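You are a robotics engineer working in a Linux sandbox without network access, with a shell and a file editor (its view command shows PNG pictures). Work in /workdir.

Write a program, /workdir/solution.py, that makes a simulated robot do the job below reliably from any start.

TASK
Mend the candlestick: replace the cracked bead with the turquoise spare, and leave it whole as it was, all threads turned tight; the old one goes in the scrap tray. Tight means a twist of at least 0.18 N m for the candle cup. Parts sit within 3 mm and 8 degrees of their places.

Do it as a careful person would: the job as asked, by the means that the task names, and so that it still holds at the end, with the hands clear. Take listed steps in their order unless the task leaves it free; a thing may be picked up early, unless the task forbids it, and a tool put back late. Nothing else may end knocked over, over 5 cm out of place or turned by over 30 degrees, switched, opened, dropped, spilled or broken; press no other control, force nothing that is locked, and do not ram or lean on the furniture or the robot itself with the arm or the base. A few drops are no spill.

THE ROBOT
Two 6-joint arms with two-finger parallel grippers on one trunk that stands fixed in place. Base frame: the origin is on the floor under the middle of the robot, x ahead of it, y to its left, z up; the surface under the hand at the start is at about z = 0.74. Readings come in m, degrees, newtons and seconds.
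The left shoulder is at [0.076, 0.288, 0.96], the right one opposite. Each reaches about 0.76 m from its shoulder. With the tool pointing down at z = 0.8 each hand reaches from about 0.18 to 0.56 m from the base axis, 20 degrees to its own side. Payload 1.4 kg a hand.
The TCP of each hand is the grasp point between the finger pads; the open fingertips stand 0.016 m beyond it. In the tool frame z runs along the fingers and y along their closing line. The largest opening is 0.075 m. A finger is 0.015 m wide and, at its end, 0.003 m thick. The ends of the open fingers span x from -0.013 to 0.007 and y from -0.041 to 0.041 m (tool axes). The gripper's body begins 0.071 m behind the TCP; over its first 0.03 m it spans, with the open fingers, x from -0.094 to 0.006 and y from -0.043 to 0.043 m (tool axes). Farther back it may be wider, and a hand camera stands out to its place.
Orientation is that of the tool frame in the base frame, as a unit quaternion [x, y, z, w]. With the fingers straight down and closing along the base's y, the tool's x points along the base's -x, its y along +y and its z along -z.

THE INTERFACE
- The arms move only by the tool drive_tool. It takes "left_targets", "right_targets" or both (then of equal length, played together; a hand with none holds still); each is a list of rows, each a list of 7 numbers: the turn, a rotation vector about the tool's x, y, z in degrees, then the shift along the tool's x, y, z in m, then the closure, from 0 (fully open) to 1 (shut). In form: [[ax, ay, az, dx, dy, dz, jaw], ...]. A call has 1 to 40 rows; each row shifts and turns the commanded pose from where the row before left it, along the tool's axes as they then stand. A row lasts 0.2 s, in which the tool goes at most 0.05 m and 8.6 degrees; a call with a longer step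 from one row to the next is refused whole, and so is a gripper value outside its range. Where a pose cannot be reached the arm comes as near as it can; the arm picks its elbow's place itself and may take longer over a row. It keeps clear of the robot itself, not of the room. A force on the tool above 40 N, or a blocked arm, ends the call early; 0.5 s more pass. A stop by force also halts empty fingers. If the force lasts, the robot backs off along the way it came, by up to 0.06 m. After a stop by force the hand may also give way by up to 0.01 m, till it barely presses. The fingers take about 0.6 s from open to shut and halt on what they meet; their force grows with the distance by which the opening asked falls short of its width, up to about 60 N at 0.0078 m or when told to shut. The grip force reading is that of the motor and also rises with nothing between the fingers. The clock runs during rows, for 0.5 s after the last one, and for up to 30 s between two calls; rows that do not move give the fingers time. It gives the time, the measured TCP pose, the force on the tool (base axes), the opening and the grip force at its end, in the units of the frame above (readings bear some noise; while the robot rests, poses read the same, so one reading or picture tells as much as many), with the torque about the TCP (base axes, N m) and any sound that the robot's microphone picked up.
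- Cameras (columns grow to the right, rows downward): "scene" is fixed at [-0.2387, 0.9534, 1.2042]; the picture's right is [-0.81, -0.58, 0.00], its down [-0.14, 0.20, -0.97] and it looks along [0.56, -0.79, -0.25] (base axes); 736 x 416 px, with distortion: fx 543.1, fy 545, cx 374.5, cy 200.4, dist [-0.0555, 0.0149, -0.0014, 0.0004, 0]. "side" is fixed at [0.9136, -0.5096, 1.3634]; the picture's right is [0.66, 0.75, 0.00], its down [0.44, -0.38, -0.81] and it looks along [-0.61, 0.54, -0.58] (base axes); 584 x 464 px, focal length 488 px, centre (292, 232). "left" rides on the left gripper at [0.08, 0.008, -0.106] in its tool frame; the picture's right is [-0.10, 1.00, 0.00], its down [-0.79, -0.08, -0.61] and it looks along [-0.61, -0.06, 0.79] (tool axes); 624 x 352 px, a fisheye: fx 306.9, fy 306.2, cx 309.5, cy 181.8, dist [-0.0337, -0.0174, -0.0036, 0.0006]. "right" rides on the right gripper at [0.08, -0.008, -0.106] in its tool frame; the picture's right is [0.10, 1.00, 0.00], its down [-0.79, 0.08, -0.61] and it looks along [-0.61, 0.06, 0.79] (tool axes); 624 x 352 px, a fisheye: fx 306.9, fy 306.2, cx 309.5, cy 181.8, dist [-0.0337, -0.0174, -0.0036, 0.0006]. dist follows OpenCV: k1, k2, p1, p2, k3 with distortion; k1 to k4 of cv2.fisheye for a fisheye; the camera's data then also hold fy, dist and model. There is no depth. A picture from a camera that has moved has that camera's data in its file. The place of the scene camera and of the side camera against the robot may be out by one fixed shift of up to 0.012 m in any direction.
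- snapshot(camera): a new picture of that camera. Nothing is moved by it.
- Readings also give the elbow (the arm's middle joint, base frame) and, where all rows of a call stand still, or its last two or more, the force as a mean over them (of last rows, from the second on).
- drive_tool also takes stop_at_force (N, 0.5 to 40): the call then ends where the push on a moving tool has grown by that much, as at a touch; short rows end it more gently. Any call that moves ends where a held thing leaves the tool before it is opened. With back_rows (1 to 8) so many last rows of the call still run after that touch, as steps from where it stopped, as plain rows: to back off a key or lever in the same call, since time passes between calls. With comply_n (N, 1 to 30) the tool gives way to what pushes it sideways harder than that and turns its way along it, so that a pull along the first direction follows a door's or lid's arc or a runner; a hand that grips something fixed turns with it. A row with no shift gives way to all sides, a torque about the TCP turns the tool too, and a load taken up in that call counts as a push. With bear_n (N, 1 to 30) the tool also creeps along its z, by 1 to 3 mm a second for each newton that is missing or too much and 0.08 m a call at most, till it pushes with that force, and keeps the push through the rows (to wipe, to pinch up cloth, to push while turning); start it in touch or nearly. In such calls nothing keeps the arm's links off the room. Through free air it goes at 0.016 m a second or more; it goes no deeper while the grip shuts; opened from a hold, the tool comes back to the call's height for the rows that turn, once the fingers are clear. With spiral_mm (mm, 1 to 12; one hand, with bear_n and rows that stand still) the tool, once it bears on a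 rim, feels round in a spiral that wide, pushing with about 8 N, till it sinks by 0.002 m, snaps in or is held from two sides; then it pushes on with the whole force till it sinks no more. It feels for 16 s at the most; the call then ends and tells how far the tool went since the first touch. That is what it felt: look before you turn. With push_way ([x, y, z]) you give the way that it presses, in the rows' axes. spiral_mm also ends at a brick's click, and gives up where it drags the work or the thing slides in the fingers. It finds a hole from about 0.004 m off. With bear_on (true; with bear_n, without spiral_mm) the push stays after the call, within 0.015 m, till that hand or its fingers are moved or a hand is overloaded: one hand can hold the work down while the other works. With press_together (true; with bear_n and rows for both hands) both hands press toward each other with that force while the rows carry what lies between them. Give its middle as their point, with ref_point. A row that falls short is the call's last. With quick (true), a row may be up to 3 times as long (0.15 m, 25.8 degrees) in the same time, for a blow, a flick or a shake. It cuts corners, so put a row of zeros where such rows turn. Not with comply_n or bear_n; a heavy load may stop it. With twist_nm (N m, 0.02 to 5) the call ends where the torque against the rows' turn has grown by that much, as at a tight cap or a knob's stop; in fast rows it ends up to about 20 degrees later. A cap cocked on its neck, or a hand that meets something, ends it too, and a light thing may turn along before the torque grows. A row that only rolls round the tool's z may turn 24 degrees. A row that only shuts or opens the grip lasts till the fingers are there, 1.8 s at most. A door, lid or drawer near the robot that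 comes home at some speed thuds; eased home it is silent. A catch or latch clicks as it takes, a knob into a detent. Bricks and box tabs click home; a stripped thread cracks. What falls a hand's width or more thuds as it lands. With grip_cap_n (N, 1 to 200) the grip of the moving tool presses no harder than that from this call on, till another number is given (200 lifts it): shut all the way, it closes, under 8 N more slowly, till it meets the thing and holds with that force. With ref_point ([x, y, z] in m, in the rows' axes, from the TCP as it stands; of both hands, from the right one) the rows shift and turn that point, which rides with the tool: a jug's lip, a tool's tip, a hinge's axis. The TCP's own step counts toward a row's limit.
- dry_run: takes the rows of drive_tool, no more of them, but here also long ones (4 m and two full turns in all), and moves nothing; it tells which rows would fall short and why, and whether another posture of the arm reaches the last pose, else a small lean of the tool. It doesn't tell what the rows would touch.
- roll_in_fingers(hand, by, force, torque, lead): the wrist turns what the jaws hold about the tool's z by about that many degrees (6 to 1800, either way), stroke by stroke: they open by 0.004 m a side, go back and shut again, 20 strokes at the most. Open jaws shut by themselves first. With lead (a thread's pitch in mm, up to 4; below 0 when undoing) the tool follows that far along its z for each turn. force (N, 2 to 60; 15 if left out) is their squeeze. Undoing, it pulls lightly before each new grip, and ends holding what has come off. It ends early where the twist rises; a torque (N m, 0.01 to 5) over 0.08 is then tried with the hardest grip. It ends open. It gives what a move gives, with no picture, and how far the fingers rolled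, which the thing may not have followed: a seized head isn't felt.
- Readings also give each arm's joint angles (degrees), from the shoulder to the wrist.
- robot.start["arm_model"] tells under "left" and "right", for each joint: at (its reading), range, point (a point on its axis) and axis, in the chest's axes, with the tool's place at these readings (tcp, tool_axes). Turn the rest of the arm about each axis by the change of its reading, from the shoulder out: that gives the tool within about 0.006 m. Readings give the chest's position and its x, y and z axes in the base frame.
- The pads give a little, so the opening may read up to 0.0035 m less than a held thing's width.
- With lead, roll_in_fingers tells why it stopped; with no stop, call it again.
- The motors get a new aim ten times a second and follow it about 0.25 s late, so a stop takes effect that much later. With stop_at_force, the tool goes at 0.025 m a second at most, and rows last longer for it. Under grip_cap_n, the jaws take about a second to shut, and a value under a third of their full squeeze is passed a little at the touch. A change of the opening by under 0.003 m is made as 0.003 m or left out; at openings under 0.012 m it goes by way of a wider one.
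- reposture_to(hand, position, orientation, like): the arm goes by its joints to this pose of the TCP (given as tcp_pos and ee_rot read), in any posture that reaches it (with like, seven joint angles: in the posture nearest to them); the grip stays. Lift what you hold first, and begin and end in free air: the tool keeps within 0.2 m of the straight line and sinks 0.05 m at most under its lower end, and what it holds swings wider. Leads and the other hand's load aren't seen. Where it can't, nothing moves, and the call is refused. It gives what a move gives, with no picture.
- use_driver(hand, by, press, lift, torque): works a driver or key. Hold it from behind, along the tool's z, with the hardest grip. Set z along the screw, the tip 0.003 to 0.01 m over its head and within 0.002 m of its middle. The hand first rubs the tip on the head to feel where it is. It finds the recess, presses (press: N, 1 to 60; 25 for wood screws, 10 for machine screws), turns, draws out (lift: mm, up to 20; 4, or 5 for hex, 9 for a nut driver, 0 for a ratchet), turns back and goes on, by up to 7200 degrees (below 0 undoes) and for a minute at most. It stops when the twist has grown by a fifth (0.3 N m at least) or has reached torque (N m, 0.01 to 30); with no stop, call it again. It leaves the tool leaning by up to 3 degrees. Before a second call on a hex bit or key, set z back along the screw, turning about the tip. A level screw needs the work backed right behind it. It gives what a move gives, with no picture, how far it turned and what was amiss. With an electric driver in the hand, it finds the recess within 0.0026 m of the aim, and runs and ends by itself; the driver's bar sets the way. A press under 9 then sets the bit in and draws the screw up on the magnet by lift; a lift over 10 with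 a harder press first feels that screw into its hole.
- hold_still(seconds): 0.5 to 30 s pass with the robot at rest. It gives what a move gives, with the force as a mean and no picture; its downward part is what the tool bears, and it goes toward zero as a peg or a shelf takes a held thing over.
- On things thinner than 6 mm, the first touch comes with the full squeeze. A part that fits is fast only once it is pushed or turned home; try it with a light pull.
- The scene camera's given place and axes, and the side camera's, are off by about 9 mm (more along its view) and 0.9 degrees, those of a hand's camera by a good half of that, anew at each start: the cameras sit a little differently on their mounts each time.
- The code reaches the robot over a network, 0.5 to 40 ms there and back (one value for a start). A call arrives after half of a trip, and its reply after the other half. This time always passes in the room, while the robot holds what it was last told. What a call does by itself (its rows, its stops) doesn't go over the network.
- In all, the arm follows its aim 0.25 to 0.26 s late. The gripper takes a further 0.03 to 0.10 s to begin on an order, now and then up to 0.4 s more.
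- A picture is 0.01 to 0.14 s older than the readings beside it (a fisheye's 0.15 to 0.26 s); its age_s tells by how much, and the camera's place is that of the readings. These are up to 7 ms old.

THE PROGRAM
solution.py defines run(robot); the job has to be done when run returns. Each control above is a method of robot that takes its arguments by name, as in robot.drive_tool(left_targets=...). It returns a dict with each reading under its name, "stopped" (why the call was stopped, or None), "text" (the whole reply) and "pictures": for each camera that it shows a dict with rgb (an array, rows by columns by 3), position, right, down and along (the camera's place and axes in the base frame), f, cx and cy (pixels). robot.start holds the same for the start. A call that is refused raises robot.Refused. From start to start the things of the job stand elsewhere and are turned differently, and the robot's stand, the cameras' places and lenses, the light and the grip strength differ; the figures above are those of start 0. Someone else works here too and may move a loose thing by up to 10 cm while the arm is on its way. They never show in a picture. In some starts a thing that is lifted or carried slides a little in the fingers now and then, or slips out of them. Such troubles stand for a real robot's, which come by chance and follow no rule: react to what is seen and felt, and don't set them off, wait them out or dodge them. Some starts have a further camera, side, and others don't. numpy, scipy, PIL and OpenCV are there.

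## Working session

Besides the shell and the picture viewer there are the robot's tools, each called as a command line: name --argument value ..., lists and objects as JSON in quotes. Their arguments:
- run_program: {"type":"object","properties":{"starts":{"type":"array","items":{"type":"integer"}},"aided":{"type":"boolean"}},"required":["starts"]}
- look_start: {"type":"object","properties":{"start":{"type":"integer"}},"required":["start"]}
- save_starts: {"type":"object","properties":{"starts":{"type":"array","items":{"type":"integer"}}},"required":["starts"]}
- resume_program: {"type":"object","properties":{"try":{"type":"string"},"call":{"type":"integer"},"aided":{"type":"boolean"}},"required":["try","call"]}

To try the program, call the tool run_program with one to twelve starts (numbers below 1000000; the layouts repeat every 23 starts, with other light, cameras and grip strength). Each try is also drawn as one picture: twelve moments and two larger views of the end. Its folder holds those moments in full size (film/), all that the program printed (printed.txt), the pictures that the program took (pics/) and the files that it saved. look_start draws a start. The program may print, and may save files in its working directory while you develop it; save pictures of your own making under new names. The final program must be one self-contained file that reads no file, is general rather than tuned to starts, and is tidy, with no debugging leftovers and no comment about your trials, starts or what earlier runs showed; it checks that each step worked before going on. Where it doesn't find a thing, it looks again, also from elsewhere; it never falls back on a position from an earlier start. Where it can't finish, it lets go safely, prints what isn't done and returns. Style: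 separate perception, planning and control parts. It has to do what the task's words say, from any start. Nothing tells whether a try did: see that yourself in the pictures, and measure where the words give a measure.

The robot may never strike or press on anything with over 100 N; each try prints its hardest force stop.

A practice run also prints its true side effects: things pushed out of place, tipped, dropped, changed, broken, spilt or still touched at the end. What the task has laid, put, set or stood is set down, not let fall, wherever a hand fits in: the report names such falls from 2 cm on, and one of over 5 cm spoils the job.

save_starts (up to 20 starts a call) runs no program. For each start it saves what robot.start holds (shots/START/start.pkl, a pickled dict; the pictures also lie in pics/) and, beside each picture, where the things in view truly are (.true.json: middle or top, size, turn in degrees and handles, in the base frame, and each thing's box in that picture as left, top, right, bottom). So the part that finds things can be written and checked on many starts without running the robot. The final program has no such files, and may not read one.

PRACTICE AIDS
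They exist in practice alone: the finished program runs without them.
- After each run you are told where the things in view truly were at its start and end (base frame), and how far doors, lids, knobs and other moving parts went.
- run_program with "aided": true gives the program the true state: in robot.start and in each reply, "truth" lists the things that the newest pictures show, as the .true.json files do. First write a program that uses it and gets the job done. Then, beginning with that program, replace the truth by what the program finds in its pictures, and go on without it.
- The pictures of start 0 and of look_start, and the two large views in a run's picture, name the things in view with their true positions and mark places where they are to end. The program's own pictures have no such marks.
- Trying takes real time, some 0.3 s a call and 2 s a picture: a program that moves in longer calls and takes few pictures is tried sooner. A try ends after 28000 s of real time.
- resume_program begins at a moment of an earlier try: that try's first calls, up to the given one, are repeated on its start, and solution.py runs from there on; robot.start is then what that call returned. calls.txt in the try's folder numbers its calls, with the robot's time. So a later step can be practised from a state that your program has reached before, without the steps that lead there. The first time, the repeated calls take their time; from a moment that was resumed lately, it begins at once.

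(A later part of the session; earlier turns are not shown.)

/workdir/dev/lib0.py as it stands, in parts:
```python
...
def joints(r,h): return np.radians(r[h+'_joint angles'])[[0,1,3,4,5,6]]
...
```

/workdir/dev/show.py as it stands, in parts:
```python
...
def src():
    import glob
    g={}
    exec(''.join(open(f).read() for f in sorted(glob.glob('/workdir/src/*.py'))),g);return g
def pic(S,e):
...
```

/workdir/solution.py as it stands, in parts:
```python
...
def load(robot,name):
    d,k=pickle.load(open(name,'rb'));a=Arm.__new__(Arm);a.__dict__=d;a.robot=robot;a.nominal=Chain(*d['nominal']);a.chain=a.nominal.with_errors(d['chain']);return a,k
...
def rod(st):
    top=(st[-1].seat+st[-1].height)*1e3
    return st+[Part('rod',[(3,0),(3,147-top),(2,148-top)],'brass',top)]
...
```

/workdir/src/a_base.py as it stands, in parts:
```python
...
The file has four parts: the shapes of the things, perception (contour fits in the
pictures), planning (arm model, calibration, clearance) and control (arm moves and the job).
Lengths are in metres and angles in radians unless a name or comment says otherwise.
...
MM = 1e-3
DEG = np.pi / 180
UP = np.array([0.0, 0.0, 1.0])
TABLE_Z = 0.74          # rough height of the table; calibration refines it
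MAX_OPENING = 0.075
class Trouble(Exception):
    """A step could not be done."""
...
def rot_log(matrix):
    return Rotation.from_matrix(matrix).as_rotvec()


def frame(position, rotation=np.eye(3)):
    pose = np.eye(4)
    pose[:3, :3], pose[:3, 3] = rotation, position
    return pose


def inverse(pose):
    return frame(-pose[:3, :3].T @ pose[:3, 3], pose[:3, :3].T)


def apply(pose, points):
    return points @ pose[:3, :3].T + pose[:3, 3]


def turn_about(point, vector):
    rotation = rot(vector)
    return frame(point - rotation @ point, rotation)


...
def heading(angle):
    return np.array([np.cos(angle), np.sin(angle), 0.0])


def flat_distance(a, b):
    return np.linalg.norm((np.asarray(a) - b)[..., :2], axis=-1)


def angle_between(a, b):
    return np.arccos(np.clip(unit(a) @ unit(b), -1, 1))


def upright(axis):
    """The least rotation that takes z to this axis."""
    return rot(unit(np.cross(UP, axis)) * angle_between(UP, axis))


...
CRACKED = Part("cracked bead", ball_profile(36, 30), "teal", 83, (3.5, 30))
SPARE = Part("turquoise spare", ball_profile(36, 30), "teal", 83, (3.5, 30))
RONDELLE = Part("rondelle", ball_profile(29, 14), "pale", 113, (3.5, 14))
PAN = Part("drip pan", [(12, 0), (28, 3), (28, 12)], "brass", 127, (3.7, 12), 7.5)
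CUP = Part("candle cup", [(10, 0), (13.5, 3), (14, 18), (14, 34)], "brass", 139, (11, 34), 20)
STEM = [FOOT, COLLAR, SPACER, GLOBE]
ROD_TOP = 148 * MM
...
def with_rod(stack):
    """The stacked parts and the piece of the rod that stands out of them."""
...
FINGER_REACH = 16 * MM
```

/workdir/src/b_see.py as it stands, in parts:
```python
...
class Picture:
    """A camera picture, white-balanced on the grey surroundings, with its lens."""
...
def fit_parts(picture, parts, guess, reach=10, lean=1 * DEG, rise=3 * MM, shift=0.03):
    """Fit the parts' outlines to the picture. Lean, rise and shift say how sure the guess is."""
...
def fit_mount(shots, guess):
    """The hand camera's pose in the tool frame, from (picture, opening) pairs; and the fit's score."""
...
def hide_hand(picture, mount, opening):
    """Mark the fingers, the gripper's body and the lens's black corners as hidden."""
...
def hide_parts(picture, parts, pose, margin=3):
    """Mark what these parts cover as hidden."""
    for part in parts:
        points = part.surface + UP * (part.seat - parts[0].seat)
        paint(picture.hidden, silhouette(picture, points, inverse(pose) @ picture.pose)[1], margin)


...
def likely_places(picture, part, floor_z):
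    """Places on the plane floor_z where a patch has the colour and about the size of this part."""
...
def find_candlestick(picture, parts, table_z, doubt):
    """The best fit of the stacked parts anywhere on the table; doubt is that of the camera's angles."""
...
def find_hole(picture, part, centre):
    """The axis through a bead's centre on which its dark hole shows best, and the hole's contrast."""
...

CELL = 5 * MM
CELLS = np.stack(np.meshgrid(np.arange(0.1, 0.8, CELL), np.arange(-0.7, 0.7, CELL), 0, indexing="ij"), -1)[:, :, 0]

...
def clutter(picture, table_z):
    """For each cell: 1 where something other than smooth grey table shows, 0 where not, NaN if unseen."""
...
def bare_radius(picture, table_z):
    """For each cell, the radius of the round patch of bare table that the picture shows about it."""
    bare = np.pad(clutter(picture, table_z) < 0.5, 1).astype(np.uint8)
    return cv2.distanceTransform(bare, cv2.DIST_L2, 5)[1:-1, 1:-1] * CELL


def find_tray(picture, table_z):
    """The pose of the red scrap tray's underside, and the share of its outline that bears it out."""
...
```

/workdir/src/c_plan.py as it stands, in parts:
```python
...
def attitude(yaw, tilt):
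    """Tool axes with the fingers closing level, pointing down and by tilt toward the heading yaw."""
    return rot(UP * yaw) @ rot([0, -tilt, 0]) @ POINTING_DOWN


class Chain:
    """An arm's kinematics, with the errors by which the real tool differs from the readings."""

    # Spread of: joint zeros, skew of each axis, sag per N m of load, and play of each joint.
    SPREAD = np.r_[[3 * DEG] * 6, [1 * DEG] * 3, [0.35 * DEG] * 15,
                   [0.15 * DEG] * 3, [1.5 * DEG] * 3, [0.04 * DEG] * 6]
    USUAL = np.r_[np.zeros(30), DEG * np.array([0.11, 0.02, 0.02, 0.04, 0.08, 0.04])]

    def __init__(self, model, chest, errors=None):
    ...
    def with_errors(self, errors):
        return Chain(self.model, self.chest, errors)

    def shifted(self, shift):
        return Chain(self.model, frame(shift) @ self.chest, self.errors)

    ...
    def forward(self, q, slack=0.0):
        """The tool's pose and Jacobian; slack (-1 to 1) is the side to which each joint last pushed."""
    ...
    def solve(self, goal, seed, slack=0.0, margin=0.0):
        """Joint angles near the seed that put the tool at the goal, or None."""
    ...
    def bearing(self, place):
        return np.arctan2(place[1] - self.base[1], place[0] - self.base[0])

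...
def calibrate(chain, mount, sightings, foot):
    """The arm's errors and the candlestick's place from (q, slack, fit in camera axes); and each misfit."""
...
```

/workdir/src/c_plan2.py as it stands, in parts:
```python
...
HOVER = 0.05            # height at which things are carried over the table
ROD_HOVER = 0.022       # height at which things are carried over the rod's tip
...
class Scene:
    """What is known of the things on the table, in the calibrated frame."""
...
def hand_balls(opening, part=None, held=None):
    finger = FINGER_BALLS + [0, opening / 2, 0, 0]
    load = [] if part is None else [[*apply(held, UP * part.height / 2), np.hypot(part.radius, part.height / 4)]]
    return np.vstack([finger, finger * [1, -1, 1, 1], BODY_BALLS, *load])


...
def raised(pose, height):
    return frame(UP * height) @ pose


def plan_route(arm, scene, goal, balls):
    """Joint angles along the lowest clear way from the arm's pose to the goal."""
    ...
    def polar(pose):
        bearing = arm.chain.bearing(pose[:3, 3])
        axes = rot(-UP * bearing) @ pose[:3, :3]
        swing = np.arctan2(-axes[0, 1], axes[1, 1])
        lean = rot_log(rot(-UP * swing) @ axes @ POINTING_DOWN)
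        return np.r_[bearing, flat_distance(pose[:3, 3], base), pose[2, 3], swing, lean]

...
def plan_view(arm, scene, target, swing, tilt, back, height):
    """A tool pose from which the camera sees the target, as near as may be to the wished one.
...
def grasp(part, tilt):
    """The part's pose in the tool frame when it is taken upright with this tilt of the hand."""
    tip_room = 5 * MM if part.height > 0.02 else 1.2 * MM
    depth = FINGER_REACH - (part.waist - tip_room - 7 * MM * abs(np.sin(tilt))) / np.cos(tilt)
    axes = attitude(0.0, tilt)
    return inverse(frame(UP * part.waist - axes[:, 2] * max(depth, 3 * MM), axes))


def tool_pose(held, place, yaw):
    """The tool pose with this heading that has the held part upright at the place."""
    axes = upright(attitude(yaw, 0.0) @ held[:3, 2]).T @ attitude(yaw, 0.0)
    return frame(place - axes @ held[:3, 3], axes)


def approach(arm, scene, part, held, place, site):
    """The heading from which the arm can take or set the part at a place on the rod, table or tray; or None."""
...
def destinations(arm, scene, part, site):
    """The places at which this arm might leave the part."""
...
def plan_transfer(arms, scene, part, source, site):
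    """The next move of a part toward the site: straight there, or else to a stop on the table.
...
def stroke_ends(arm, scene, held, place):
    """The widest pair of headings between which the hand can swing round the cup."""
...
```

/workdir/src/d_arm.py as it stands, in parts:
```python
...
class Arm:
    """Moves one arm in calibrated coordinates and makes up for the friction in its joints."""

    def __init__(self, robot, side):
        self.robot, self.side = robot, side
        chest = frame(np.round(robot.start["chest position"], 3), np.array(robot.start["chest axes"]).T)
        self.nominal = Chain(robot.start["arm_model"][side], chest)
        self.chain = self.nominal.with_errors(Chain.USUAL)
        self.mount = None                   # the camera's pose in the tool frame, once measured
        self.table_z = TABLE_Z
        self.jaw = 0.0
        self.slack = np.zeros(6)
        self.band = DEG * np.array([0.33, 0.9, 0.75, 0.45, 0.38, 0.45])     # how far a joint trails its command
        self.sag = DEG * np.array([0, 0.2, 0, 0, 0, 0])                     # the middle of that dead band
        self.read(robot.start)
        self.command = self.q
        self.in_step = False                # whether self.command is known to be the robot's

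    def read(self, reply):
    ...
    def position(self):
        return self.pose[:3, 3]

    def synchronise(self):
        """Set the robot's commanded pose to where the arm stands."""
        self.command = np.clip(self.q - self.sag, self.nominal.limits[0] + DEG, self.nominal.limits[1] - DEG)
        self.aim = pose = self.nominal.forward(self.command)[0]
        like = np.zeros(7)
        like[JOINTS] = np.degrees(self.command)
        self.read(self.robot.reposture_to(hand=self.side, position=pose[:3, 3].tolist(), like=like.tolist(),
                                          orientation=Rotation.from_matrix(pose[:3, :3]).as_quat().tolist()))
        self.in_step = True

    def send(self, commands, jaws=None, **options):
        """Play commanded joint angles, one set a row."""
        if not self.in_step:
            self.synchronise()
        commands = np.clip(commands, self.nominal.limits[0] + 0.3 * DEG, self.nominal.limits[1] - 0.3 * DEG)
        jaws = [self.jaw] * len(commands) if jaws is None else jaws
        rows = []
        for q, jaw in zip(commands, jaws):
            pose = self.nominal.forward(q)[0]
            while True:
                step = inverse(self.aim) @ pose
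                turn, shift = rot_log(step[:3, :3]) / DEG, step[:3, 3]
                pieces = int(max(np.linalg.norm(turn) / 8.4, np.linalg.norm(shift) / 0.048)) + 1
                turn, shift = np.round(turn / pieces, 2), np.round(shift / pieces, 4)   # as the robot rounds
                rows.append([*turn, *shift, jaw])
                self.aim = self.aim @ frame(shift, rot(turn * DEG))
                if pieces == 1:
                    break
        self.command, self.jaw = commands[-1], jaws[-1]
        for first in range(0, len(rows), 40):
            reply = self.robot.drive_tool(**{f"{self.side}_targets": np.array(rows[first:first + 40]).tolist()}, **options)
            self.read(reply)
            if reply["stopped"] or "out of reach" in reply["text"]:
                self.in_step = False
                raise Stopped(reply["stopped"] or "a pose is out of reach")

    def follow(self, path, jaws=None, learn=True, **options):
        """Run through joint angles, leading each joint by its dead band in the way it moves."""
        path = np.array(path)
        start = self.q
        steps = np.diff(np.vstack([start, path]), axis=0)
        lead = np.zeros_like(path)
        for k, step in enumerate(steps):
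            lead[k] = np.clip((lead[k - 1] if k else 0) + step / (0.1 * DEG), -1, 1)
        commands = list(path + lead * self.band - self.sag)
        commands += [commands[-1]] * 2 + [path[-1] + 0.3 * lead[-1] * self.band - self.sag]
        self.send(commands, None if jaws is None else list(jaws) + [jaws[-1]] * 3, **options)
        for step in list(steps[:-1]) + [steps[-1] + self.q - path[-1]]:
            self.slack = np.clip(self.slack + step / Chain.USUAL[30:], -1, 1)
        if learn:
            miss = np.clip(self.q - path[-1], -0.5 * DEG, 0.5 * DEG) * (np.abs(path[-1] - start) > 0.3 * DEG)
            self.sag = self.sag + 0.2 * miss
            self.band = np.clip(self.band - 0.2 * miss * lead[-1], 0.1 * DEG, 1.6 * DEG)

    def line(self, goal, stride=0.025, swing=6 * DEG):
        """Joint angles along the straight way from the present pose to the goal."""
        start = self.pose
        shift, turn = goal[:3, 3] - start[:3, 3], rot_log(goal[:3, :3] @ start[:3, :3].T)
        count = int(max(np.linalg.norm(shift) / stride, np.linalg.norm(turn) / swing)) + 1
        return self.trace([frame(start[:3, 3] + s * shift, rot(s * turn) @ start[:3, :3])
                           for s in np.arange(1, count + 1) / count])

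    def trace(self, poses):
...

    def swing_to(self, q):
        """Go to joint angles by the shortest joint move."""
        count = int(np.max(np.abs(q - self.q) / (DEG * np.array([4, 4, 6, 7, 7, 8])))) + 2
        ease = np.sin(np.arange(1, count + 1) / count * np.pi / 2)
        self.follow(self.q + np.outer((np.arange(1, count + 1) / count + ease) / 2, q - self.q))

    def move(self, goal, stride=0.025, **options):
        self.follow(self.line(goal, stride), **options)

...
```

```bash
cd /workdir && python3 - <<'E'
s=open('src/d_arm.py').read()
s=s.replace('''    """Moves one arm in calibrated coordinates and makes up for the friction in its joints."""
''','''    """Moves one arm in calibrated coordinates and makes up for the friction in its joints."""

    STIFFNESS = np.array([80.0, 80, 80, 10, 10, 10])    # of the joints, in N m per radian
''')
s=s.replace('''        self.mount = None                   # the camera's pose in the tool frame, once measured
        self.table_z = TABLE_Z
''','''        self.calibrated = False
''')
s=s.replace("[0.33, 0.9, 0.75, 0.45, 0.38, 0.45])     #","[0.27, 0.9, 0.55, 0.42, 0.38, 0.37])    #").replace("np.array([0, 0.2, 0, 0, 0, 0])                     #","np.array([0, 0.18, 0.15, 0, 0, 0])                 #")
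s=s.replace('''        self.in_step = False                # whether self.command is known to be the robot's
''','''        self.aim = None                     # the robot's commanded pose, where it is known
        self.lens = Picture(robot.start["pictures"][side])
        self.set_mount(inverse(self.nominal.forward(self.q)[0]) @ self.lens.pose)

    def set_mount(self, mount):
        """Take this as the camera's pose in the tool frame."""
        self.mount = mount
        hide_hand(self.lens, mount, MAX_OPENING)

    @property
    def margin(self):
        """The distance that the hand keeps from things."""
        return 0.018 if self.calibrated else 0.045
''')
s=s.replace("        self.in_step = True\n","").replace("if not self.in_step:","if self.aim is None:").replace("self.in_step = False","self.aim = None")
s=s.replace('''    def follow(self, path, jaws=None, learn=True, **options):
        """Run through joint angles, leading each joint by its dead band in the way it moves."""''','''    def pushing(self, q, push):
        """The command at which the joints, held at q, push the tool down with this force."""
        return q - self.sag - push * self.nominal.forward(q)[1][2] / self.STIFFNESS

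    def follow(self, path, learn=True):
        """Run through joint angles, leading each joint by its dead band in the way it moves."""''')
s=s.replace("        self.send(commands, None if jaws is None else list(jaws) + [jaws[-1]] * 3, **options)\n","        self.send(commands)\n")
s=s.replace('''    def send(self, commands, jaws=None, **options):''','''    def send(self, commands, **options):''')
s=s.replace('''        jaws = [self.jaw] * len(commands) if jaws is None else jaws
''','').replace("for q, jaw in zip(commands, jaws):","for q in commands:").replace("rows.append([*turn, *shift, jaw])","rows.append([*turn, *shift, self.jaw])").replace("self.command, self.jaw = commands[-1], jaws[-1]","self.command = commands[-1]")
i=s.index('    def swing_to');j=s.index('    def move(')
s=s[:i]+s[j:]
i=s.index('    def move(')
s=s[:i]+'''    def move(self, goal, stride=0.025, learn=True):
        self.follow(self.line(goal, stride), learn)

    def swing(self, point, angle, rise=0.0):
        """Turn the hand about the upright line through the point."""
        start, count = self.pose, int(abs(angle) / (7 * DEG)) + 1
        self.follow(self.trace([raised(turn_about(point, UP * angle * s) @ start, rise * s)
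                                for s in np.arange(1, count + 1) / count]), learn=False)

    def nudge(self, shift):
        """Shift the tool sideways by a hair with the wrist alone, whose joints stick least."""
        q = self.q.copy()
        q[3:5] += np.linalg.solve(self.chain.forward(self.q, self.slack)[1][:2, 3:5], shift[:2])
        self.follow([q], learn=False)

    def shoulder_way(self):
        """How far the tool goes sideways and up, for each metre up, when the shoulder alone moves it."""
        way = self.chain.forward(self.q, self.slack)[1][:3, 1]
        return way / way[2]

    def sink(self, depth):
        """Lower the tool with the shoulder alone: that keeps it on a known arc."""
        turn = np.eye(6)[1] * -depth / self.chain.forward(self.q, self.slack)[1][2, 1]
        count = int(abs(depth) / (2 * MM)) + 1
        self.follow(self.q + np.outer(np.arange(1, count + 1) / count, turn), learn=False)

    def settle(self, goal, sideways=0.8 * MM, upward=1.3 * MM, tries=6):
        """Creep up to the goal."""
        for _ in range(tries):
            error = goal[:3, 3] - self.position
            lean = np.linalg.norm(rot_log(goal[:3, :3] @ self.pose[:3, :3].T))
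            if np.linalg.norm(error) > 4 * MM or lean > 1.5 * DEG:
                self.move(goal, 0.012)
            elif abs(error[2]) > upward:
                self.sink(-error[2])
            elif np.linalg.norm(error[:2]) > sideways:
                self.nudge(error)
            else:
                return

    def stay(self, rows, **options):
        if self.aim is None:
            self.synchronise()
        self.send([self.command] * rows, **options)

    def relax(self):
        """Stop pushing."""
        self.send([self.q - self.sag] * 2)

    def set_opening(self, opening):
        self.jaw = 1 - min(opening, MAX_OPENING) / MAX_OPENING
        self.stay(3)

    def grip(self, force):
        self.jaw = 1.0
        self.stay(4, grip_cap_n=force)

    def snapshot(self):
        """A picture from this hand's camera, placed by the calibrated model."""
        picture = Picture(self.robot.snapshot(camera=self.side)["pictures"][self.side])
        picture.pose = self.pose @ self.mount
        hide_hand(picture, self.mount, self.opening)
        return picture
'''
open('src/d_arm.py','w').write(s)

s=open('src/b_see.py').read()
s=s.replace('''CELL = 5 * MM
''','''def fit_loose(picture, part, guess, rise=3 * MM, shift=0.03):
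    """Fit a single part that may lean anyhow."""
    fit = fit_parts(picture, [part], guess, 12, 8 * DEG, rise, shift)
    if part.colour != "teal":
        return fit
    centre = apply(fit.pose, fit.pivot)     # a bead's outline is a ball's, so only its hole tells its axis
    axis, contrast = find_hole(picture, part, centre)
    if contrast < 0.35:
        return fit._replace(pose=frame(centre, upright(guess[:3, 0])) @ frame(-fit.pivot))
    axis = axis * np.sign(axis @ guess[:3, 2])
    return fit_parts(picture, [part], frame(centre, upright(axis)) @ frame(-fit.pivot), 4, 3 * DEG, rise, rise)


def find_loose(picture, part, table_z, doubt):
    """Fits of all that may be this part on the table or in the dish; doubt is that of the camera's angles."""
    fits = [fit_parts(picture, [part], frame(place), 10, 3 * DEG, 4 * MM + 0.3 * doubt)
            for place in likely_places(picture, part, table_z + 2 * MM)
            if 0.1 < place[0] < 0.75 and abs(place[1]) < 0.7]
    return [fit for fit in fits if fit.score > 0.45 and abs(fit.pose[2, 3] - table_z) < 0.012 + 0.3 * doubt]


def agreed_places(sightings, tolerance):
    """From each picture's fits: the places that two pictures or more agree on, the surest first."""
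    seen = [(k, apply(fit.pose, fit.pivot) - fit.pivot, fit) for k, fits in enumerate(sightings) for fit in fits]
    found = []
    for _, place, _ in seen:
        near = [(k, other, fit) for k, other, fit in seen if flat_distance(place, other) < tolerance]
        if len({k for k, _, _ in near}) > 1 and max(fit.score for _, _, fit in near) > 0.65:
            weights = [fit.count * fit.score ** 2 for _, _, fit in near]
            found.append((sum(weights), np.average([other for _, other, _ in near], axis=0, weights=weights)))
    return [place for _, place in sorted(found, key=lambda entry: -entry[0])]


CELL = 5 * MM
''')
open('src/b_see.py','w').write(s)
E
cat > src/e_job.py <<'E'


# ======================================================================================
# Control: the job
# ======================================================================================

CARRY_GRIP, TURN_GRIP, HARDEST_GRIP = 45, 20, 200      # newtons
PITCH = 1 * MM
TIGHT = 0.27            # N m: half as much again as asked, since the torque is only reckoned
PRESS = 14.0            # N: keeps the foot from spinning while the cup is forced

# Wished views of the candlestick for calibration: swing, tilt (degrees), distance back, height.
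CALIBRATION_VIEWS = [(0, 15, 0.12, 0.26), (0, 12, 0.04, 0.24), (50, 12, 0.03, 0.22), (-50, 12, 0.03, 0.22),
                     (-20, 15, 0.15, 0.14), (25, 10, 0.15, 0.11), (0, 12, 0.02, 0.21)]


class Moved(Trouble):
    """A thing isn't where the present plan has it."""


class Job:
    def __init__(self, robot):
        self.robot = robot
        self.arms = [Arm(robot, side) for side in ("left", "right")]    # the first works on the candlestick
        self.arm = self.arms[0]             # the one that is in use
        self.scene = Scene()
        self.part = self.held = None        # what that arm holds, and its pose in the tool frame
        self.seated_gap = 0.0               # how the gap under the tight cup reads in the pictures
        self.scrapped = False

    def mend(self):
        self.survey()
        for part in (CUP, PAN, RONDELLE):
            self.bring(part, "table")
        self.bring(CRACKED, "tray")
        for part in (SPARE, RONDELLE, PAN, CUP):
            self.bring(part, "rod")
        self.inspect()

    # ---- Getting about ----

    def travel(self, goal):
        arm = self.arm
        arm.follow(plan_route(arm, self.scene, goal, hand_balls(arm.opening, self.part, self.held)))

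    def view(self, target, swing=0, tilt=12, back=0.06, height=0.2):
        """Go where the camera sees the target and take a picture; None if there is no such place."""
        pose = plan_view(self.arm, self.scene, target, swing * DEG, tilt * DEG, back, height)
        if pose is None:
            return None
        self.travel(pose)
        return self.arm.snapshot()

    def rest(self):
        arm = self.arm
        yaw = np.sign(arm.chain.base[1]) * 20 * DEG
        self.travel(frame([*(arm.chain.base + heading(yaw) * 0.24)[:2], 1.02], attitude(yaw, 8 * DEG)))

    def use(self, arm):
        if arm is not self.arm:
            self.rest()
            self.arm = arm
        if not arm.calibrated:
            self.calibrate_arm()

    def sweep(self):
        """Pictures of the table all round the arm in use."""
        base = self.arm.chain.base * [1, 1, 0] + UP * self.scene.table_z
        for radius, tilt, back in ((0.38, 3, 0.1), (0.52, 15, 0.14)):
            for inward in (15, 45, -15):
                picture = self.view(base + heading(-np.sign(base[1]) * inward * DEG) * radius, 0, tilt, back, 0.24)
                if picture is not None:
                    yield picture

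    def fixed_pictures(self):
        return [Picture(self.robot.snapshot(camera=name)["pictures"][name])
                for name in self.robot.start["pictures"] if name not in ("left", "right")]

    # ---- Finding things ----

    def survey(self):
        """Find the candlestick, choose the arm for it, calibrate that arm and map the bare table."""
        scene = self.scene
        pictures = [arm.snapshot() for arm in self.arms] + self.fixed_pictures()
        fits = [find_candlestick(picture, scene.stack, TABLE_Z, 4 * DEG if picture.fisheye else 1.5 * DEG)
                for picture in pictures]
        places = [apply(fit.pose, fit.pivot) for fit in fits if fit is not None]
        if places:
            scene.foot = np.r_[np.median(places, axis=0)[:2], TABLE_Z]
        else:
            self.search_candlestick()
        self.arms.sort(key=lambda arm: flat_distance(arm.chain.base, scene.foot))
        self.arm = self.arms[1]
        self.use(self.arms[0])
        self.map_table()

    def search_candlestick(self):
        first = self.arm
        for self.arm in self.arms if self.part is None and not first.calibrated else [first]:
            for picture in self.sweep():
                if self.part is not None:
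                    hide_parts(picture, [self.part], self.arm.pose @ self.held)
                fit = find_candlestick(picture, with_rod(self.scene.stack), self.scene.table_z,
                                       (1 if self.arm.calibrated else 4) * DEG)
                if fit is not None:
                    self.scene.foot = np.r_[apply(fit.pose, fit.pivot)[:2], self.scene.table_z]
                    return
            self.rest()
        raise Trouble("the candlestick can't be found")

    def measure_mount(self):
        """Find how the camera sits on the hand from the look of the fingers."""
        arm, results = self.arm, []
        for swing in (0, 40, -40):
            self.view(self.scene.foot + UP * 0.065, swing, 15, 0.12, 0.26)
            shots = []
            for opening in (0.025, 0.05, MAX_OPENING):
                arm.set_opening(opening)
                arm.stay(1)
                shots.append((arm.snapshot(), arm.opening))
            results.append(fit_mount(shots, arm.mount))
            if results[-1][1] > 0.5:
                break
        arm.set_mount(max(results, key=lambda result: result[1])[0])

    def calibrate_arm(self):
        """Learn the errors of the arm in use from views of the candlestick."""
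        arm, scene = self.arm, self.scene
        shared_foot = scene.foot if any(other.calibrated for other in self.arms) else None
        self.measure_mount()
        for _ in range(4):
            arm.chain, sightings, misfits = arm.nominal.with_errors(Chain.USUAL), [], [np.inf]
            for wish in CALIBRATION_VIEWS:
                picture = self.view(scene.foot + UP * 0.065, *wish)
                doubt = (1.5 if sightings else 4) * DEG
                fit = picture and find_candlestick(picture, with_rod(scene.stack), scene.table_z, doubt)
                if fit is None:
                    continue
                if len(sightings) > 1 and flat_distance(apply(fit.pose, fit.pivot), scene.foot) > 0.03:
                    arm.chain, sightings = arm.nominal.with_errors(Chain.USUAL), []     # it has been moved
                sightings.append((arm.q, arm.slack, fit._replace(pose=inverse(picture.pose) @ fit.pose)))
                arm.chain, scene.foot, misfits = calibrate(arm.chain, arm.mount, sightings, scene.foot)
                arm.calibrated = len(sightings) > 3
            if len(sightings) >= 5 and max(misfits) < 3:
                break
            arm.calibrated = False
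            if not sightings:
                self.search_candlestick()
        else:
            raise Trouble(f"the {arm.side} arm couldn't be calibrated")
        if shared_foot is not None:         # bring this arm into the other's frame
            shift = (shared_foot - scene.foot) * (1 if flat_distance(shared_foot, scene.foot) < 0.06 else UP)
            arm.chain, scene.foot = arm.chain.shifted(shift), scene.foot + shift

    def map_table(self):
        """Note where the table is bare, and where the tray and the spare are if they show."""
        arm, scene = self.arm, self.scene
        base = np.r_[arm.chain.base[:2], scene.table_z]
        pictures = [self.view(base + heading(arm.chain.bearing(scene.foot) + turn * DEG) * 0.38, 0, 2, 0.11, 0.23)
                    for turn in (25, -5, -35) * np.sign(-base[1:2])]
        pictures = [picture for picture in pictures if picture is not None]
        scene.bare = np.max([scene.bare * 0] + [bare_radius(picture, scene.table_z) for picture in pictures], axis=0)
        for picture in pictures:
            self.note_tray(picture)
        if SPARE not in scene.loose and SPARE not in scene.stack:
            places = agreed_places([self.sightings(picture, SPARE) for picture in pictures], 0.015)
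            if places:
                scene.loose[SPARE] = places[0]

    def note_tray(self, picture, least=0.5):
        pose, score = find_tray(picture, self.scene.table_z)
        if score > least:
            self.scene.tray = pose
        return score > least

    def sightings(self, picture, part):
        """Fits of what may be this loose part, leaving out the things known to be something else."""
        scene = self.scene
        hide_parts(picture, with_rod(scene.stack), frame(scene.foot))
        others = [(place, 0.02) for other, place in scene.loose.items() if other is not part]
        if part is SPARE and self.scrapped:
            others.append((scene.tray[:3, 3], 0.06))
        return [fit for fit in find_loose(picture, part, scene.table_z, 0.0 if picture.fisheye else 1.5 * DEG)
                if all(flat_distance(fit.pose[:3, 3], place) > radius for place, radius in others)]

    def search(self, part, near):
        """Look for a loose part, first round the place where it was, then all over the table."""
        self.arm.set_opening(MAX_OPENING)
        for arm in sorted(self.arms, key=lambda arm: arm is not self.arm):
            self.use(arm)
            close = [] if near is None else (self.view(near, swing, 8, 0.07, 0.21) for swing in (0, 35, -35))
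            seen = []
            for picture in itertools.chain(close, self.sweep()):
                seen.append([] if picture is None else self.sightings(picture, part))
                places = agreed_places(seen, 0.015)
                if places:
                    self.scene.loose[part] = places[0]
                    return
        raise Trouble(f"the {part.name} can't be found")

    def search_tray(self):
        if any(self.note_tray(picture, 0.4) for picture in self.fixed_pictures()):
            return
        for arm in sorted(self.arms, key=lambda arm: arm is not self.arm)[:1 if self.part else 2]:
            self.use(arm)
            if any(self.note_tray(picture) for picture in self.sweep()):
                return
        raise Trouble("the scrap tray can't be found")

    def see_candlestick(self, picture, stack=None):
        """The place of the foot as seen from close by. Raises Moved if it stands elsewhere."""
        scene = self.scene
        parts = with_rod(stack or scene.stack)
        fit = fit_parts(picture, parts, frame(scene.foot), 8, 0.5 * DEG, 2 * MM)
        if fit.score < 0.5:
            fit = find_candlestick(picture, parts, scene.table_z, 0.7 * DEG)
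        if fit is None:
            self.withdraw()
            self.search_candlestick()
            raise Moved("the candlestick wasn't in its place")
        foot = apply(fit.pose, UP * ROD_TOP) - UP * ROD_TOP
        shift = flat_distance(foot, scene.foot)
        scene.foot = np.r_[foot[:2], scene.table_z]
        if shift > 0.012:
            raise Moved("the candlestick has been moved")
        return foot

    def see_held(self, picture):
        """Measure anew how the part sits in the fingers, and hide it in the picture."""
        arm, part = self.arm, self.part
        guess = arm.pose @ self.held
        loose = fit_loose(picture, part, guess, 6 * MM, 6 * MM)
        slid = angle_between(loose.pose[:3, 2], guess[:3, 2]) > 6 * DEG
        centre = apply(loose.pose, loose.pivot)
        axes = (loose.pose if slid else guess)[:3, :3]
        fit = fit_parts(picture, [part], frame(centre, axes) @ frame(-loose.pivot), 4, 1.5 * DEG, 3 * MM, 3 * MM)
        if fit.score < 0.3 or arm.opening < part.height * 0.6:
            raise Trouble(f"the {part.name} doesn't show in the fingers")
        self.held = inverse(arm.pose) @ frame(apply(fit.pose, fit.pivot), axes) @ frame(-fit.pivot)
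        hide_parts(picture, [part], fit.pose)
        return picture

    # ---- Moving parts ----

    def bring(self, part, site):
        """Get the part onto the "table", into the "tray" or onto the "rod"; after a mishap, start afresh."""
        for _ in range(10):
            try:
                if self.transfer(part, site) == site:
                    return
            except Moved as news:
                print(f"{news}; planning anew")
            except Trouble as trouble:
                print(f"{trouble}; trying again")
                self.recover(part)
        raise Trouble(f"the {part.name} didn't get to the {site}")

    def transfer(self, part, site):
        """Make one move of the part toward the site, and tell where it ended."""
        scene = self.scene
        if site == "tray" and scene.tray is None:
            self.search_tray()
        if self.part is None:
            if part not in scene.stack and part not in scene.loose:
                self.search(part, None)
            source = scene.foot + UP * part.seat if part in scene.stack else scene.loose[part]
            plan = plan_transfer(self.arms, scene, part, source, site)
            if plan.arm is not self.arm:
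                self.use(plan.arm)
                raise Moved(f"the {plan.arm.side} arm takes over")
            if part in scene.stack:
                self.take_off(part, plan)
            else:
                self.pick_up(part, plan)
            site, places = plan.site, [plan.place]
        else:
            places = []
        for site in (site, "table"):
            for place in places * (site == "table") + destinations(self.arm, scene, part, site):
                yaw = approach(self.arm, scene, part, self.held, place, site)
                if yaw is not None:
                    if site == "rod":
                        self.put_on(yaw)
                    else:
                        self.set_down(place, yaw, site)
                    return site
        raise Trouble(f"there is no place for the {part.name}")

    def take(self, part, pose, tool):
        """Shut the fingers on the part that stands at this pose."""
        arm = self.arm
        arm.settle(tool)
        arm.grip(CARRY_GRIP)
        if abs(arm.opening - 2 * part.radius + 1.3 * MM) > 3 * MM:
            raise Trouble(f"the fingers missed the {part.name}")
        self.part, self.held = part, inverse(arm.pose) @ pose
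        self.held[1, 3] = -self.held[1, 2] * part.waist

    def let_go(self):
        self.arm.relax()
        self.arm.set_opening(self.arm.opening + 0.014)
        self.part = self.held = None

    def pick_up(self, part, plan):
        arm, scene = self.arm, self.scene
        place = scene.loose[part]
        self.travel(raised(tool_pose(plan.held, place, plan.yaw), HOVER))
        arm.set_opening(2 * part.radius + 0.012)
        for height in (0.02, 0.0):
            fit = fit_loose(arm.snapshot(), part, frame(place), 2.5 * MM)
            if fit.score < 0.5:
                self.withdraw()
                self.search(part, scene.loose.pop(part))
                raise Moved(f"the {part.name} wasn't in its place")
            scene.loose[part] = apply(fit.pose, fit.pivot) - fit.pivot
            if flat_distance(scene.loose[part], place) > 0.012:
                raise Moved(f"the {part.name} is a little way off")
            place = scene.loose[part]
            tool = tool_pose(plan.held, place, plan.yaw)
            arm.move(raised(tool, height), 0.012)
        self.take(part, frame(place), tool)
        del scene.loose[part]
        arm.move(raised(arm.pose, HOVER), 0.012)
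        self.see_held(arm.snapshot())

    def set_down(self, place, yaw, site):
        arm, scene, part = self.arm, self.scene, self.part
        self.travel(raised(tool_pose(self.held, place, yaw), HOVER + (0.03 if site == "tray" else 0)))
        picture = self.see_held(arm.snapshot())
        if site == "tray":
            expected = scene.tray[:3, 3]
            if not self.note_tray(picture, 0.35):
                scene.tray = None
                raise Moved("the tray wasn't in its place")
            if flat_distance(scene.tray[:3, 3], expected) > 0.008:
                raise Moved("the tray is a little way off")
        else:
            under = flat_distance(CELLS, place) < part.radius + 0.008
            if np.nansum(clutter(picture, scene.table_z)[under]) > 0.3 * under.sum():
                scene.bare[flat_distance(CELLS, place) < 0.04] = 0
                raise Moved("something lies where the part was to go")
        tool = tool_pose(self.held, place, yaw)
        arm.move(raised(tool, 8 * MM), 0.012)
        for depth in (3, 7, 11, 15):         # go down till the table holds the hand back
            arm.move(raised(tool, -depth * MM), 4 * MM, learn=False)
            if arm.position[2] > tool[2, 3] - (depth - 2) * MM:
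                break
        place = (arm.pose @ self.held)[:3, 3]
        self.let_go()
        scene.loose[part] = place
        arm.move(raised(arm.pose, HOVER + 5 * MM), 0.012)
        fit = fit_loose(arm.snapshot(), part, frame(place))
        if fit.score < 0.4:
            raise Trouble(f"the {part.name} doesn't show where it was set down")
        scene.loose[part] = apply(fit.pose, fit.pivot) - fit.pivot
        self.scrapped |= site == "tray"

    def take_off(self, part, plan):
        """Lift the topmost part off the rod."""
        arm, scene = self.arm, self.scene
        self.use(self.arms[0])
        clear = max(ROD_TOP - part.seat, part.height) + 0.012
        self.travel(raised(tool_pose(plan.held, scene.foot + UP * part.seat, plan.yaw), clear))
        arm.set_opening(2 * part.radius + 0.016)
        for _ in range(2):
            place = self.see_candlestick(arm.snapshot()) + UP * part.seat
            tool = tool_pose(plan.held, place, plan.yaw)
            arm.move(tool, 0.012)
        if part is CUP:
            self.unscrew(plan.held)
        else:
            self.take(part, frame(place), tool)
        scene.stack.pop()
        underside = (arm.pose @ self.held)[2, 3]
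        arm.move(raised(arm.pose, scene.foot[2] + ROD_TOP + ROD_HOVER - underside), 6 * MM, learn=False)
        self.see_candlestick(self.see_held(arm.snapshot()))

    def miss(self, gap):
        """The shift that would bring the held part's hole to this height over the rod's tip."""
        foot = self.see_candlestick(self.see_held(self.arm.snapshot()))
        return foot + UP * (ROD_TOP + gap) - (self.arm.pose @ self.held)[:3, 3]

    def put_on(self, yaw):
        """Thread the held part onto the rod and lower it to its seat."""
        arm, scene, part = self.arm, self.scene, self.part
        gap, dip = 3 * MM, 8 * MM
        self.travel(tool_pose(self.held, scene.foot + UP * (ROD_TOP + ROD_HOVER), yaw))
        for _ in range(4):
            shift = self.miss(gap + 3 * MM)
            arm.move(tool_pose(self.held, (arm.pose @ self.held)[:3, 3] + shift, yaw), 8 * MM)
            for _ in range(12):
                shift = self.miss(gap)
                shift[:2] += arm.shoulder_way()[:2] * (gap + 1 * MM - shift[2])
                if abs(shift[2]) > 1.8 * MM:
                    arm.sink(-shift[2])
                elif np.linalg.norm(shift[:2]) > 0.6 * MM:
                    arm.nudge(shift)
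                else:
                    break
            arm.sink(dip - shift[2])
            shift = self.miss(0.0)
            if shift[2] > 1.8 * MM and np.linalg.norm(shift[:2]) < 2.5 * MM:
                break
            arm.sink(-0.012)
        else:
            raise Trouble(f"the {part.name} won't go onto the rod")
        if part is CUP:
            self.screw_on()
            return
        seat = scene.foot + UP * (part.seat - 1 * MM)
        arm.move(frame(seat - (arm.pose @ self.held)[:3, 3]) @ arm.pose, 5 * MM, learn=False)
        self.let_go()
        scene.stack.append(part)
        self.withdraw()
        if abs(self.height_over_seat(arm.snapshot(), part)) > 3 * MM:
            raise Trouble(f"the {part.name} isn't on its seat")

    def height_over_seat(self, picture, part):
        """How far the topmost part stands over its seat; infinite if it doesn't show."""
        below = self.scene.stack[:-1]
        guess = frame(self.scene.foot + UP * (part.seat + (3 * MM if part is CUP else 0)))
        fit = fit_parts(picture, [part], guess, 10, 0.7 * DEG, 4 * MM, 2 * MM)
        if fit.score < 0.3:
            return np.inf
        hide_parts(picture, [part], fit.pose)
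        foot = self.see_candlestick(picture, below)
        return apply(fit.pose, fit.pivot)[2] - fit.pivot[2] - foot[2] - part.seat

    # ---- The cup's thread ----

    def grip_cup(self, held, yaw, gap, force):
        """Swing the open hand round the cup to this heading and grip; gives the gap under the cup."""
        arm, scene = self.arm, self.scene
        arm.swing(scene.foot, yaw - tool_heading(arm.pose))
        gap = self.height_over_seat(arm.snapshot(), CUP) - self.seated_gap
        if not -2 * MM < gap < 9 * MM:
            raise Trouble("the candle cup isn't on the rod")
        place = scene.foot + UP * (CUP.seat + gap)
        arm.settle(tool_pose(held, place, yaw), 1.2 * MM, 1.8 * MM, 3)
        arm.grip(force)
        return gap

    def force_cup(self, angle, enough):
        """Press on the gripped cup and turn it in small steps, till the twist is enough; gives the twists."""
        arm = self.arm
        start, twists = arm.pose, []
        arm.send(np.linspace(arm.command, arm.pushing(arm.q, PRESS), 4)[1:])
        for turn in np.arange(3 * DEG, abs(angle), 3 * DEG) * np.sign(angle):
            q = arm.trace([turn_about(self.scene.foot, UP * turn) @ start])[0]
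            arm.send([arm.pushing(q, PRESS)] * 2)
            twists.append(-np.sign(angle) * arm.torque[2])
            if twists[-1] > enough:
                break
        arm.relax()
        return twists

    def unscrew(self, held):
        """Turn the cup till it is free of its thread; ends holding it."""
        arm, scene = self.arm, self.scene
        low, high = stroke_ends(arm, scene, held, scene.foot + UP * CUP.seat)
        gaps = []
        for stroke in range(int(12 * 2 * np.pi / (high - low))):
            stuck = len(gaps) < 1 or len(gaps) > 4 and stroke % 4 == 0 and gaps[-1] - gaps[-5] < 0.3 * MM < 4 * MM - gaps[-1]
            gaps.append(self.grip_cup(held, low, 0, HARDEST_GRIP if stuck else TURN_GRIP))
            if stuck:
                self.force_cup(24 * DEG, 0.7)
            turn = high - tool_heading(arm.pose)
            arm.swing(scene.foot, turn, PITCH * turn / (2 * np.pi))
            if gaps[-1] > 4.6 * MM:
                arm.grip(CARRY_GRIP)
                arm.sink(-4 * MM)
                gap = self.height_over_seat(arm.snapshot(), CUP) - self.seated_gap
                if gap > max(gaps[-3:]) + 2 * MM:
                    self.part, self.held = CUP, inverse(arm.pose) @ frame(scene.foot + UP * (CUP.seat + gap))
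                    return
                arm.sink(4 * MM)
            arm.set_opening(0.045)
        raise Trouble("the candle cup doesn't come off")

    def screw_on(self):
        """Screw down the cup that is held on the rod's tip, and tighten it."""
        arm, scene = self.arm, self.scene
        held = grasp(CUP, angle_between(arm.pose[:3, 2], -UP))
        low, high = stroke_ends(arm, scene, held, scene.foot + UP * CUP.seat)
        arm.swing(scene.foot, high - tool_heading(arm.pose))
        arm.swing(scene.foot, low - high, -1 * MM)
        self.let_go()
        scene.stack.append(CUP)
        self.tighten(held, low, high)

    def tighten(self, held, low, high):
        arm, scene = self.arm, self.scene
        lead = PITCH * (high - low) / (2 * np.pi)
        expected, twists = 6 * MM, []
        for _ in range(int(12 * 2 * np.pi / (high - low))):
            near = expected < lead + 0.6 * MM
            gap = self.grip_cup(held, high, 0, HARDEST_GRIP if near else TURN_GRIP)
            expected = (expected + gap) / 2 - lead
            if near:
                friction = min(np.median(twists), 0.1) if len(twists) > 10 else 0.06
                twists += self.force_cup(low - high, TIGHT + friction)
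                if twists[-1] > TIGHT + friction:
                    arm.set_opening(0.045)
                    self.withdraw()
                    return
            else:
                arm.swing(scene.foot, low - high, -lead - 0.7 * MM)
            arm.set_opening(0.045)
        raise Trouble("the candle cup doesn't get tight")

    # ---- Mishaps and the end ----

    def withdraw(self):
        """Raise the hand straight up, clear of the rod if it is there, else of the table's things."""
        arm, scene = self.arm, self.scene
        top = max(ROD_TOP, scene.stack[-1].seat + scene.stack[-1].height)
        lowest = arm.position[2] - FINGER_REACH - (0 if self.part is None else 0.01)
        near = flat_distance(arm.position, scene.foot) < 0.04
        height = scene.table_z + (top + 0.012 if near else HOVER) - lowest
        if height > 2 * MM:
            arm.move(raised(arm.pose, height), 0.012, learn=False)

    def recover(self, part):
        raise Trouble("no recovery yet")

    def inspect(self):
        self.view(self.scene.foot + UP * 0.08, 0, 15, 0.12, 0.2)
        self.rest()

    def give_up(self):
        pass


def run(robot):
    job = Job(robot)
    try:
        job.mend()
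        print("The candlestick is mended and the cracked bead is in the scrap tray.")
    except (Trouble, robot.Refused) as trouble:
        print(f"Not finished: {trouble}.")
        job.give_up()
E
python3 - <<'E'
s=open('/workdir/src/c_plan.py').read()
s=s.replace('''class Chain:''','''def tool_heading(pose):
    return np.arctan2(-pose[0, 1], pose[1, 1])


class Chain:''')
open('/workdir/src/c_plan.py','w').write(s)
s=open('/workdir/src/c_plan2.py').read()
s=s.replace("swing = np.arctan2(-axes[0, 1], axes[1, 1])","swing = tool_heading(axes)")
open('/workdir/src/c_plan2.py','w').write(s)
E
cat > dev/hook.py <<'E'


# ---------------- dev only ----------------
import pickle, time, traceback, functools
np.set_printoptions(precision=1, suppress=True, linewidth=200)
RESUME = None
LOG = []; N = [0]; TAG = []; NOTES = []
def note(*a):
    NOTES.append(f"[{N[0]}] " + "  " * len(TAG) + " ".join(str(x) for x in a))
class Proxy:
    def __init__(s, r): s.r = r; s.start = r.start; s.Refused = r.Refused
    def __getattr__(s, n):
        f = getattr(s.r, n)
        def g(*a, **k):
            N[0] += 1
            o = f(*a, **k)
            if o.get('stopped') or 'out of reach' in o['text']: note('!!', o.get('stopped'), o['text'][:400].replace('\n', ' / '))
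            if o.get('truth'): s.truth = o['truth']
            return o
        return g
def wrap(cls, name, show=None, ret=None):
    f = getattr(cls, name) if cls else globals()[name]
    @functools.wraps(f)
    def g(*a, **k):
        if show: note(name, show(*a, **k))
        TAG.append(name)
        try: r = f(*a, **k)
        except Exception as e:
            TAG.pop(); note(name, 'RAISED', type(e).__name__, e) if not getattr(e, 'told', 0) else 0; e.told = 1; raise
        TAG.pop()
        if ret: note(name, '->', ret(r, *a, **k))
        return r
    setattr(cls, name, g) if cls else globals().__setitem__(name, g)
mm = lambda v: np.round(np.asarray(v) * 1e3, 1)
_snap = Arm.snapshot
def snap(s):
    p = _snap(s)
    LOG.append(dict(n=N[0], side=s.side, tag='/'.join(TAG[-3:]), pose=p.pose, tool=s.pose, mount=s.mount, opening=s.opening, q=s.q, slack=s.slack, foot=JOB[0].scene.foot, part=getattr(JOB[0].part, 'name', None), held=JOB[0].held, stack=[x.name for x in JOB[0].scene.stack]))
    return p
Arm.snapshot = snap
PARTS = {p.name: p for p in STEM + [CRACKED, SPARE, RONDELLE, PAN, CUP]}
class Pk(pickle.Pickler):
    def persistent_id(s, o):
        if isinstance(o, Part): return o.name
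        if isinstance(o, Proxy): return 'robot'
def dump(job, name):
    def d(o):
        if isinstance(o, (Job, Arm, Scene, Chain, Picture)):
            return ('obj', type(o).__name__, {k: d(v) for k, v in o.__dict__.items() if k not in ('robot', 'arm', 'colours', 'linear', 'maps')})
        if isinstance(o, Part): return ('part', o.name)
        if isinstance(o, list): return [d(x) for x in o]
        if isinstance(o, dict): return ('dict', [(d(k), d(v)) for k, v in o.items()])
        return o
    pickle.dump((d(job), job.arms.index(job.arm), N[0]), open(name, 'wb'))
def undump(robot, name):
    def u(o):
        if isinstance(o, list): return [u(x) for x in o]
        if isinstance(o, tuple) and o[0] == 'part': return PARTS[o[1]]
        if isinstance(o, tuple) and o[0] == 'dict': return {u(k): u(v) for k, v in o[1]}
        if isinstance(o, tuple) and o[0] == 'obj':
            x = object.__new__(globals()[o[1]]); x.__dict__.update({k: u(v) for k, v in o[2].items()})
            if o[1] in ('Job', 'Arm'): x.robot = robot
            return x
        return o
    j, k, N[0] = pickle.load(open(name, 'rb')); j = u(j); j.arm = j.arms[k]; return j
_bring = Job.bring
def bring(s, part, site):
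    if SKIP[0]:
        if (part.name, site) != SKIP[0]: return
        SKIP[0] = None
    s.step = (part.name, site); dump(s, f'ck{N[0]}.pkl'); note('=====', part.name, site, 'cpu', round(time.process_time()))
    _bring(s, part, site)
Job.bring = bring
JOB = [None]; SKIP = [None]
wrap(None, 'fit_mount', ret=lambda r, *a: (round(r[1], 2), mm(r[0][:3, 3] - a[1][:3, 3])))
wrap(None, 'calibrate', ret=lambda r, *a: (mm(r[1]), round(a[2][-1][2].score, 2), r[2]))
wrap(None, 'plan_transfer', ret=lambda r, *a: (r.arm.side, 'tilt', round(angle_between(r.held[:3, 2], -UP) / DEG), 'swing', round((r.yaw - r.arm.chain.bearing(a[3])) / DEG), r.site, mm(r.place)))
wrap(None, 'stroke_ends', ret=lambda r, a, s, h, p: (np.array(r) - a.chain.bearing(p)) / DEG)
wrap(Job, 'calibrate_arm', lambda s: s.arm.side, lambda r, s: np.degrees(s.arm.chain.errors[:9]))
wrap(Job, 'map_table', ret=lambda r, s: ('tray', s.scene.tray is not None and mm(s.scene.tray[:3, 3]), {p.name: mm(v) for p, v in s.scene.loose.items()}))
wrap(Job, 'search', lambda s, p, n: p.name, lambda r, s, p, n: mm(s.scene.loose[p]))
for n in ('search_tray', 'search_candlestick', 'take_off', 'pick_up', 'unscrew', 'screw_on', 'put_on', 'recover', 'inspect', 'give_up'): wrap(Job, n, lambda *a: '')
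wrap(Job, 'set_down', lambda s, p, y, site: (mm(p), round((y - s.arm.chain.bearing(p)) / DEG), site), lambda r, s, p, y, site: [mm(v - p) for v in s.scene.loose.values()][-1])
wrap(Job, 'take', ret=lambda r, s, p, pose, tool: (mm(s.arm.opening), mm(s.arm.position - tool[:3, 3])))
wrap(Job, 'let_go', lambda s: (mm((s.arm.pose @ s.held)[:3, 3] - s.scene.foot), s.arm.force) if s.part else '')
wrap(Job, 'miss', ret=lambda r, s, g: (mm(r), mm(s.held[:3, 3]), np.degrees((s.arm.pose @ s.held)[:2, 2])))
wrap(Job, 'height_over_seat', ret=lambda r, s, *a: (mm(r), mm(s.scene.foot[:2])))
wrap(Job, 'force_cup', ret=lambda r, s, *a: ' '.join(f'{x*100:.0f}' for x in r))
for n in ('see_held', 'see_candlestick', 'view', 'grip_cup', 'measure_mount', 'travel'): wrap(Job, n)
def run(robot):
    robot = Proxy(robot)
    if RESUME:
        job = undump(robot, RESUME); SKIP[0] = job.step; job.survey = lambda: None
    else: job = Job(robot)
    JOB[0] = job
    try:
        job.mend(); print('DONE')
    except (Trouble, robot.Refused) as t:
        print('NOT FINISHED', t); note(traceback.format_exc()[-1500:])
        try: job.give_up()
        except Exception: note(traceback.format_exc()[-1500:])
    except Exception:
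        print(traceback.format_exc()[-700:]); note(traceback.format_exc())
    print('calls', N[0], 'pics', len(LOG), 'cpu', round(time.process_time()))
    open('notes.txt', 'w').write('\n'.join(NOTES).replace('array', '').replace('np.float64', '') + '\n'); pickle.dump(LOG, open('log.pkl', 'wb'))
E
cat > dev/build.sh <<'E'
#!/bin/sh
# usage: build.sh            -> final;  build.sh dev [checkpoint]
cd /workdir
cat src/a_base.py src/b_see.py src/c_plan.py src/c_plan2.py src/d_arm.py src/e_job.py > solution.py
if [ "$1" = dev ]; then
  if [ -n "$2" ]; then sed "s#^RESUME = None#RESUME = '/workdir/$2'#" dev/hook.py >> solution.py; else cat dev/hook.py >> solution.py; fi
fi
python3 -c "exec(open('solution.py').read())"
E
sed -i "s#sorted(glob.glob('/workdir/src/\*.py'))#['/workdir/src/'+n+'.py' for n in 'a_base b_see c_plan c_plan2 d_arm e_job'.split()]#" dev/show.py
sh dev/build.sh dev && echo ok
```

```text
ok
```

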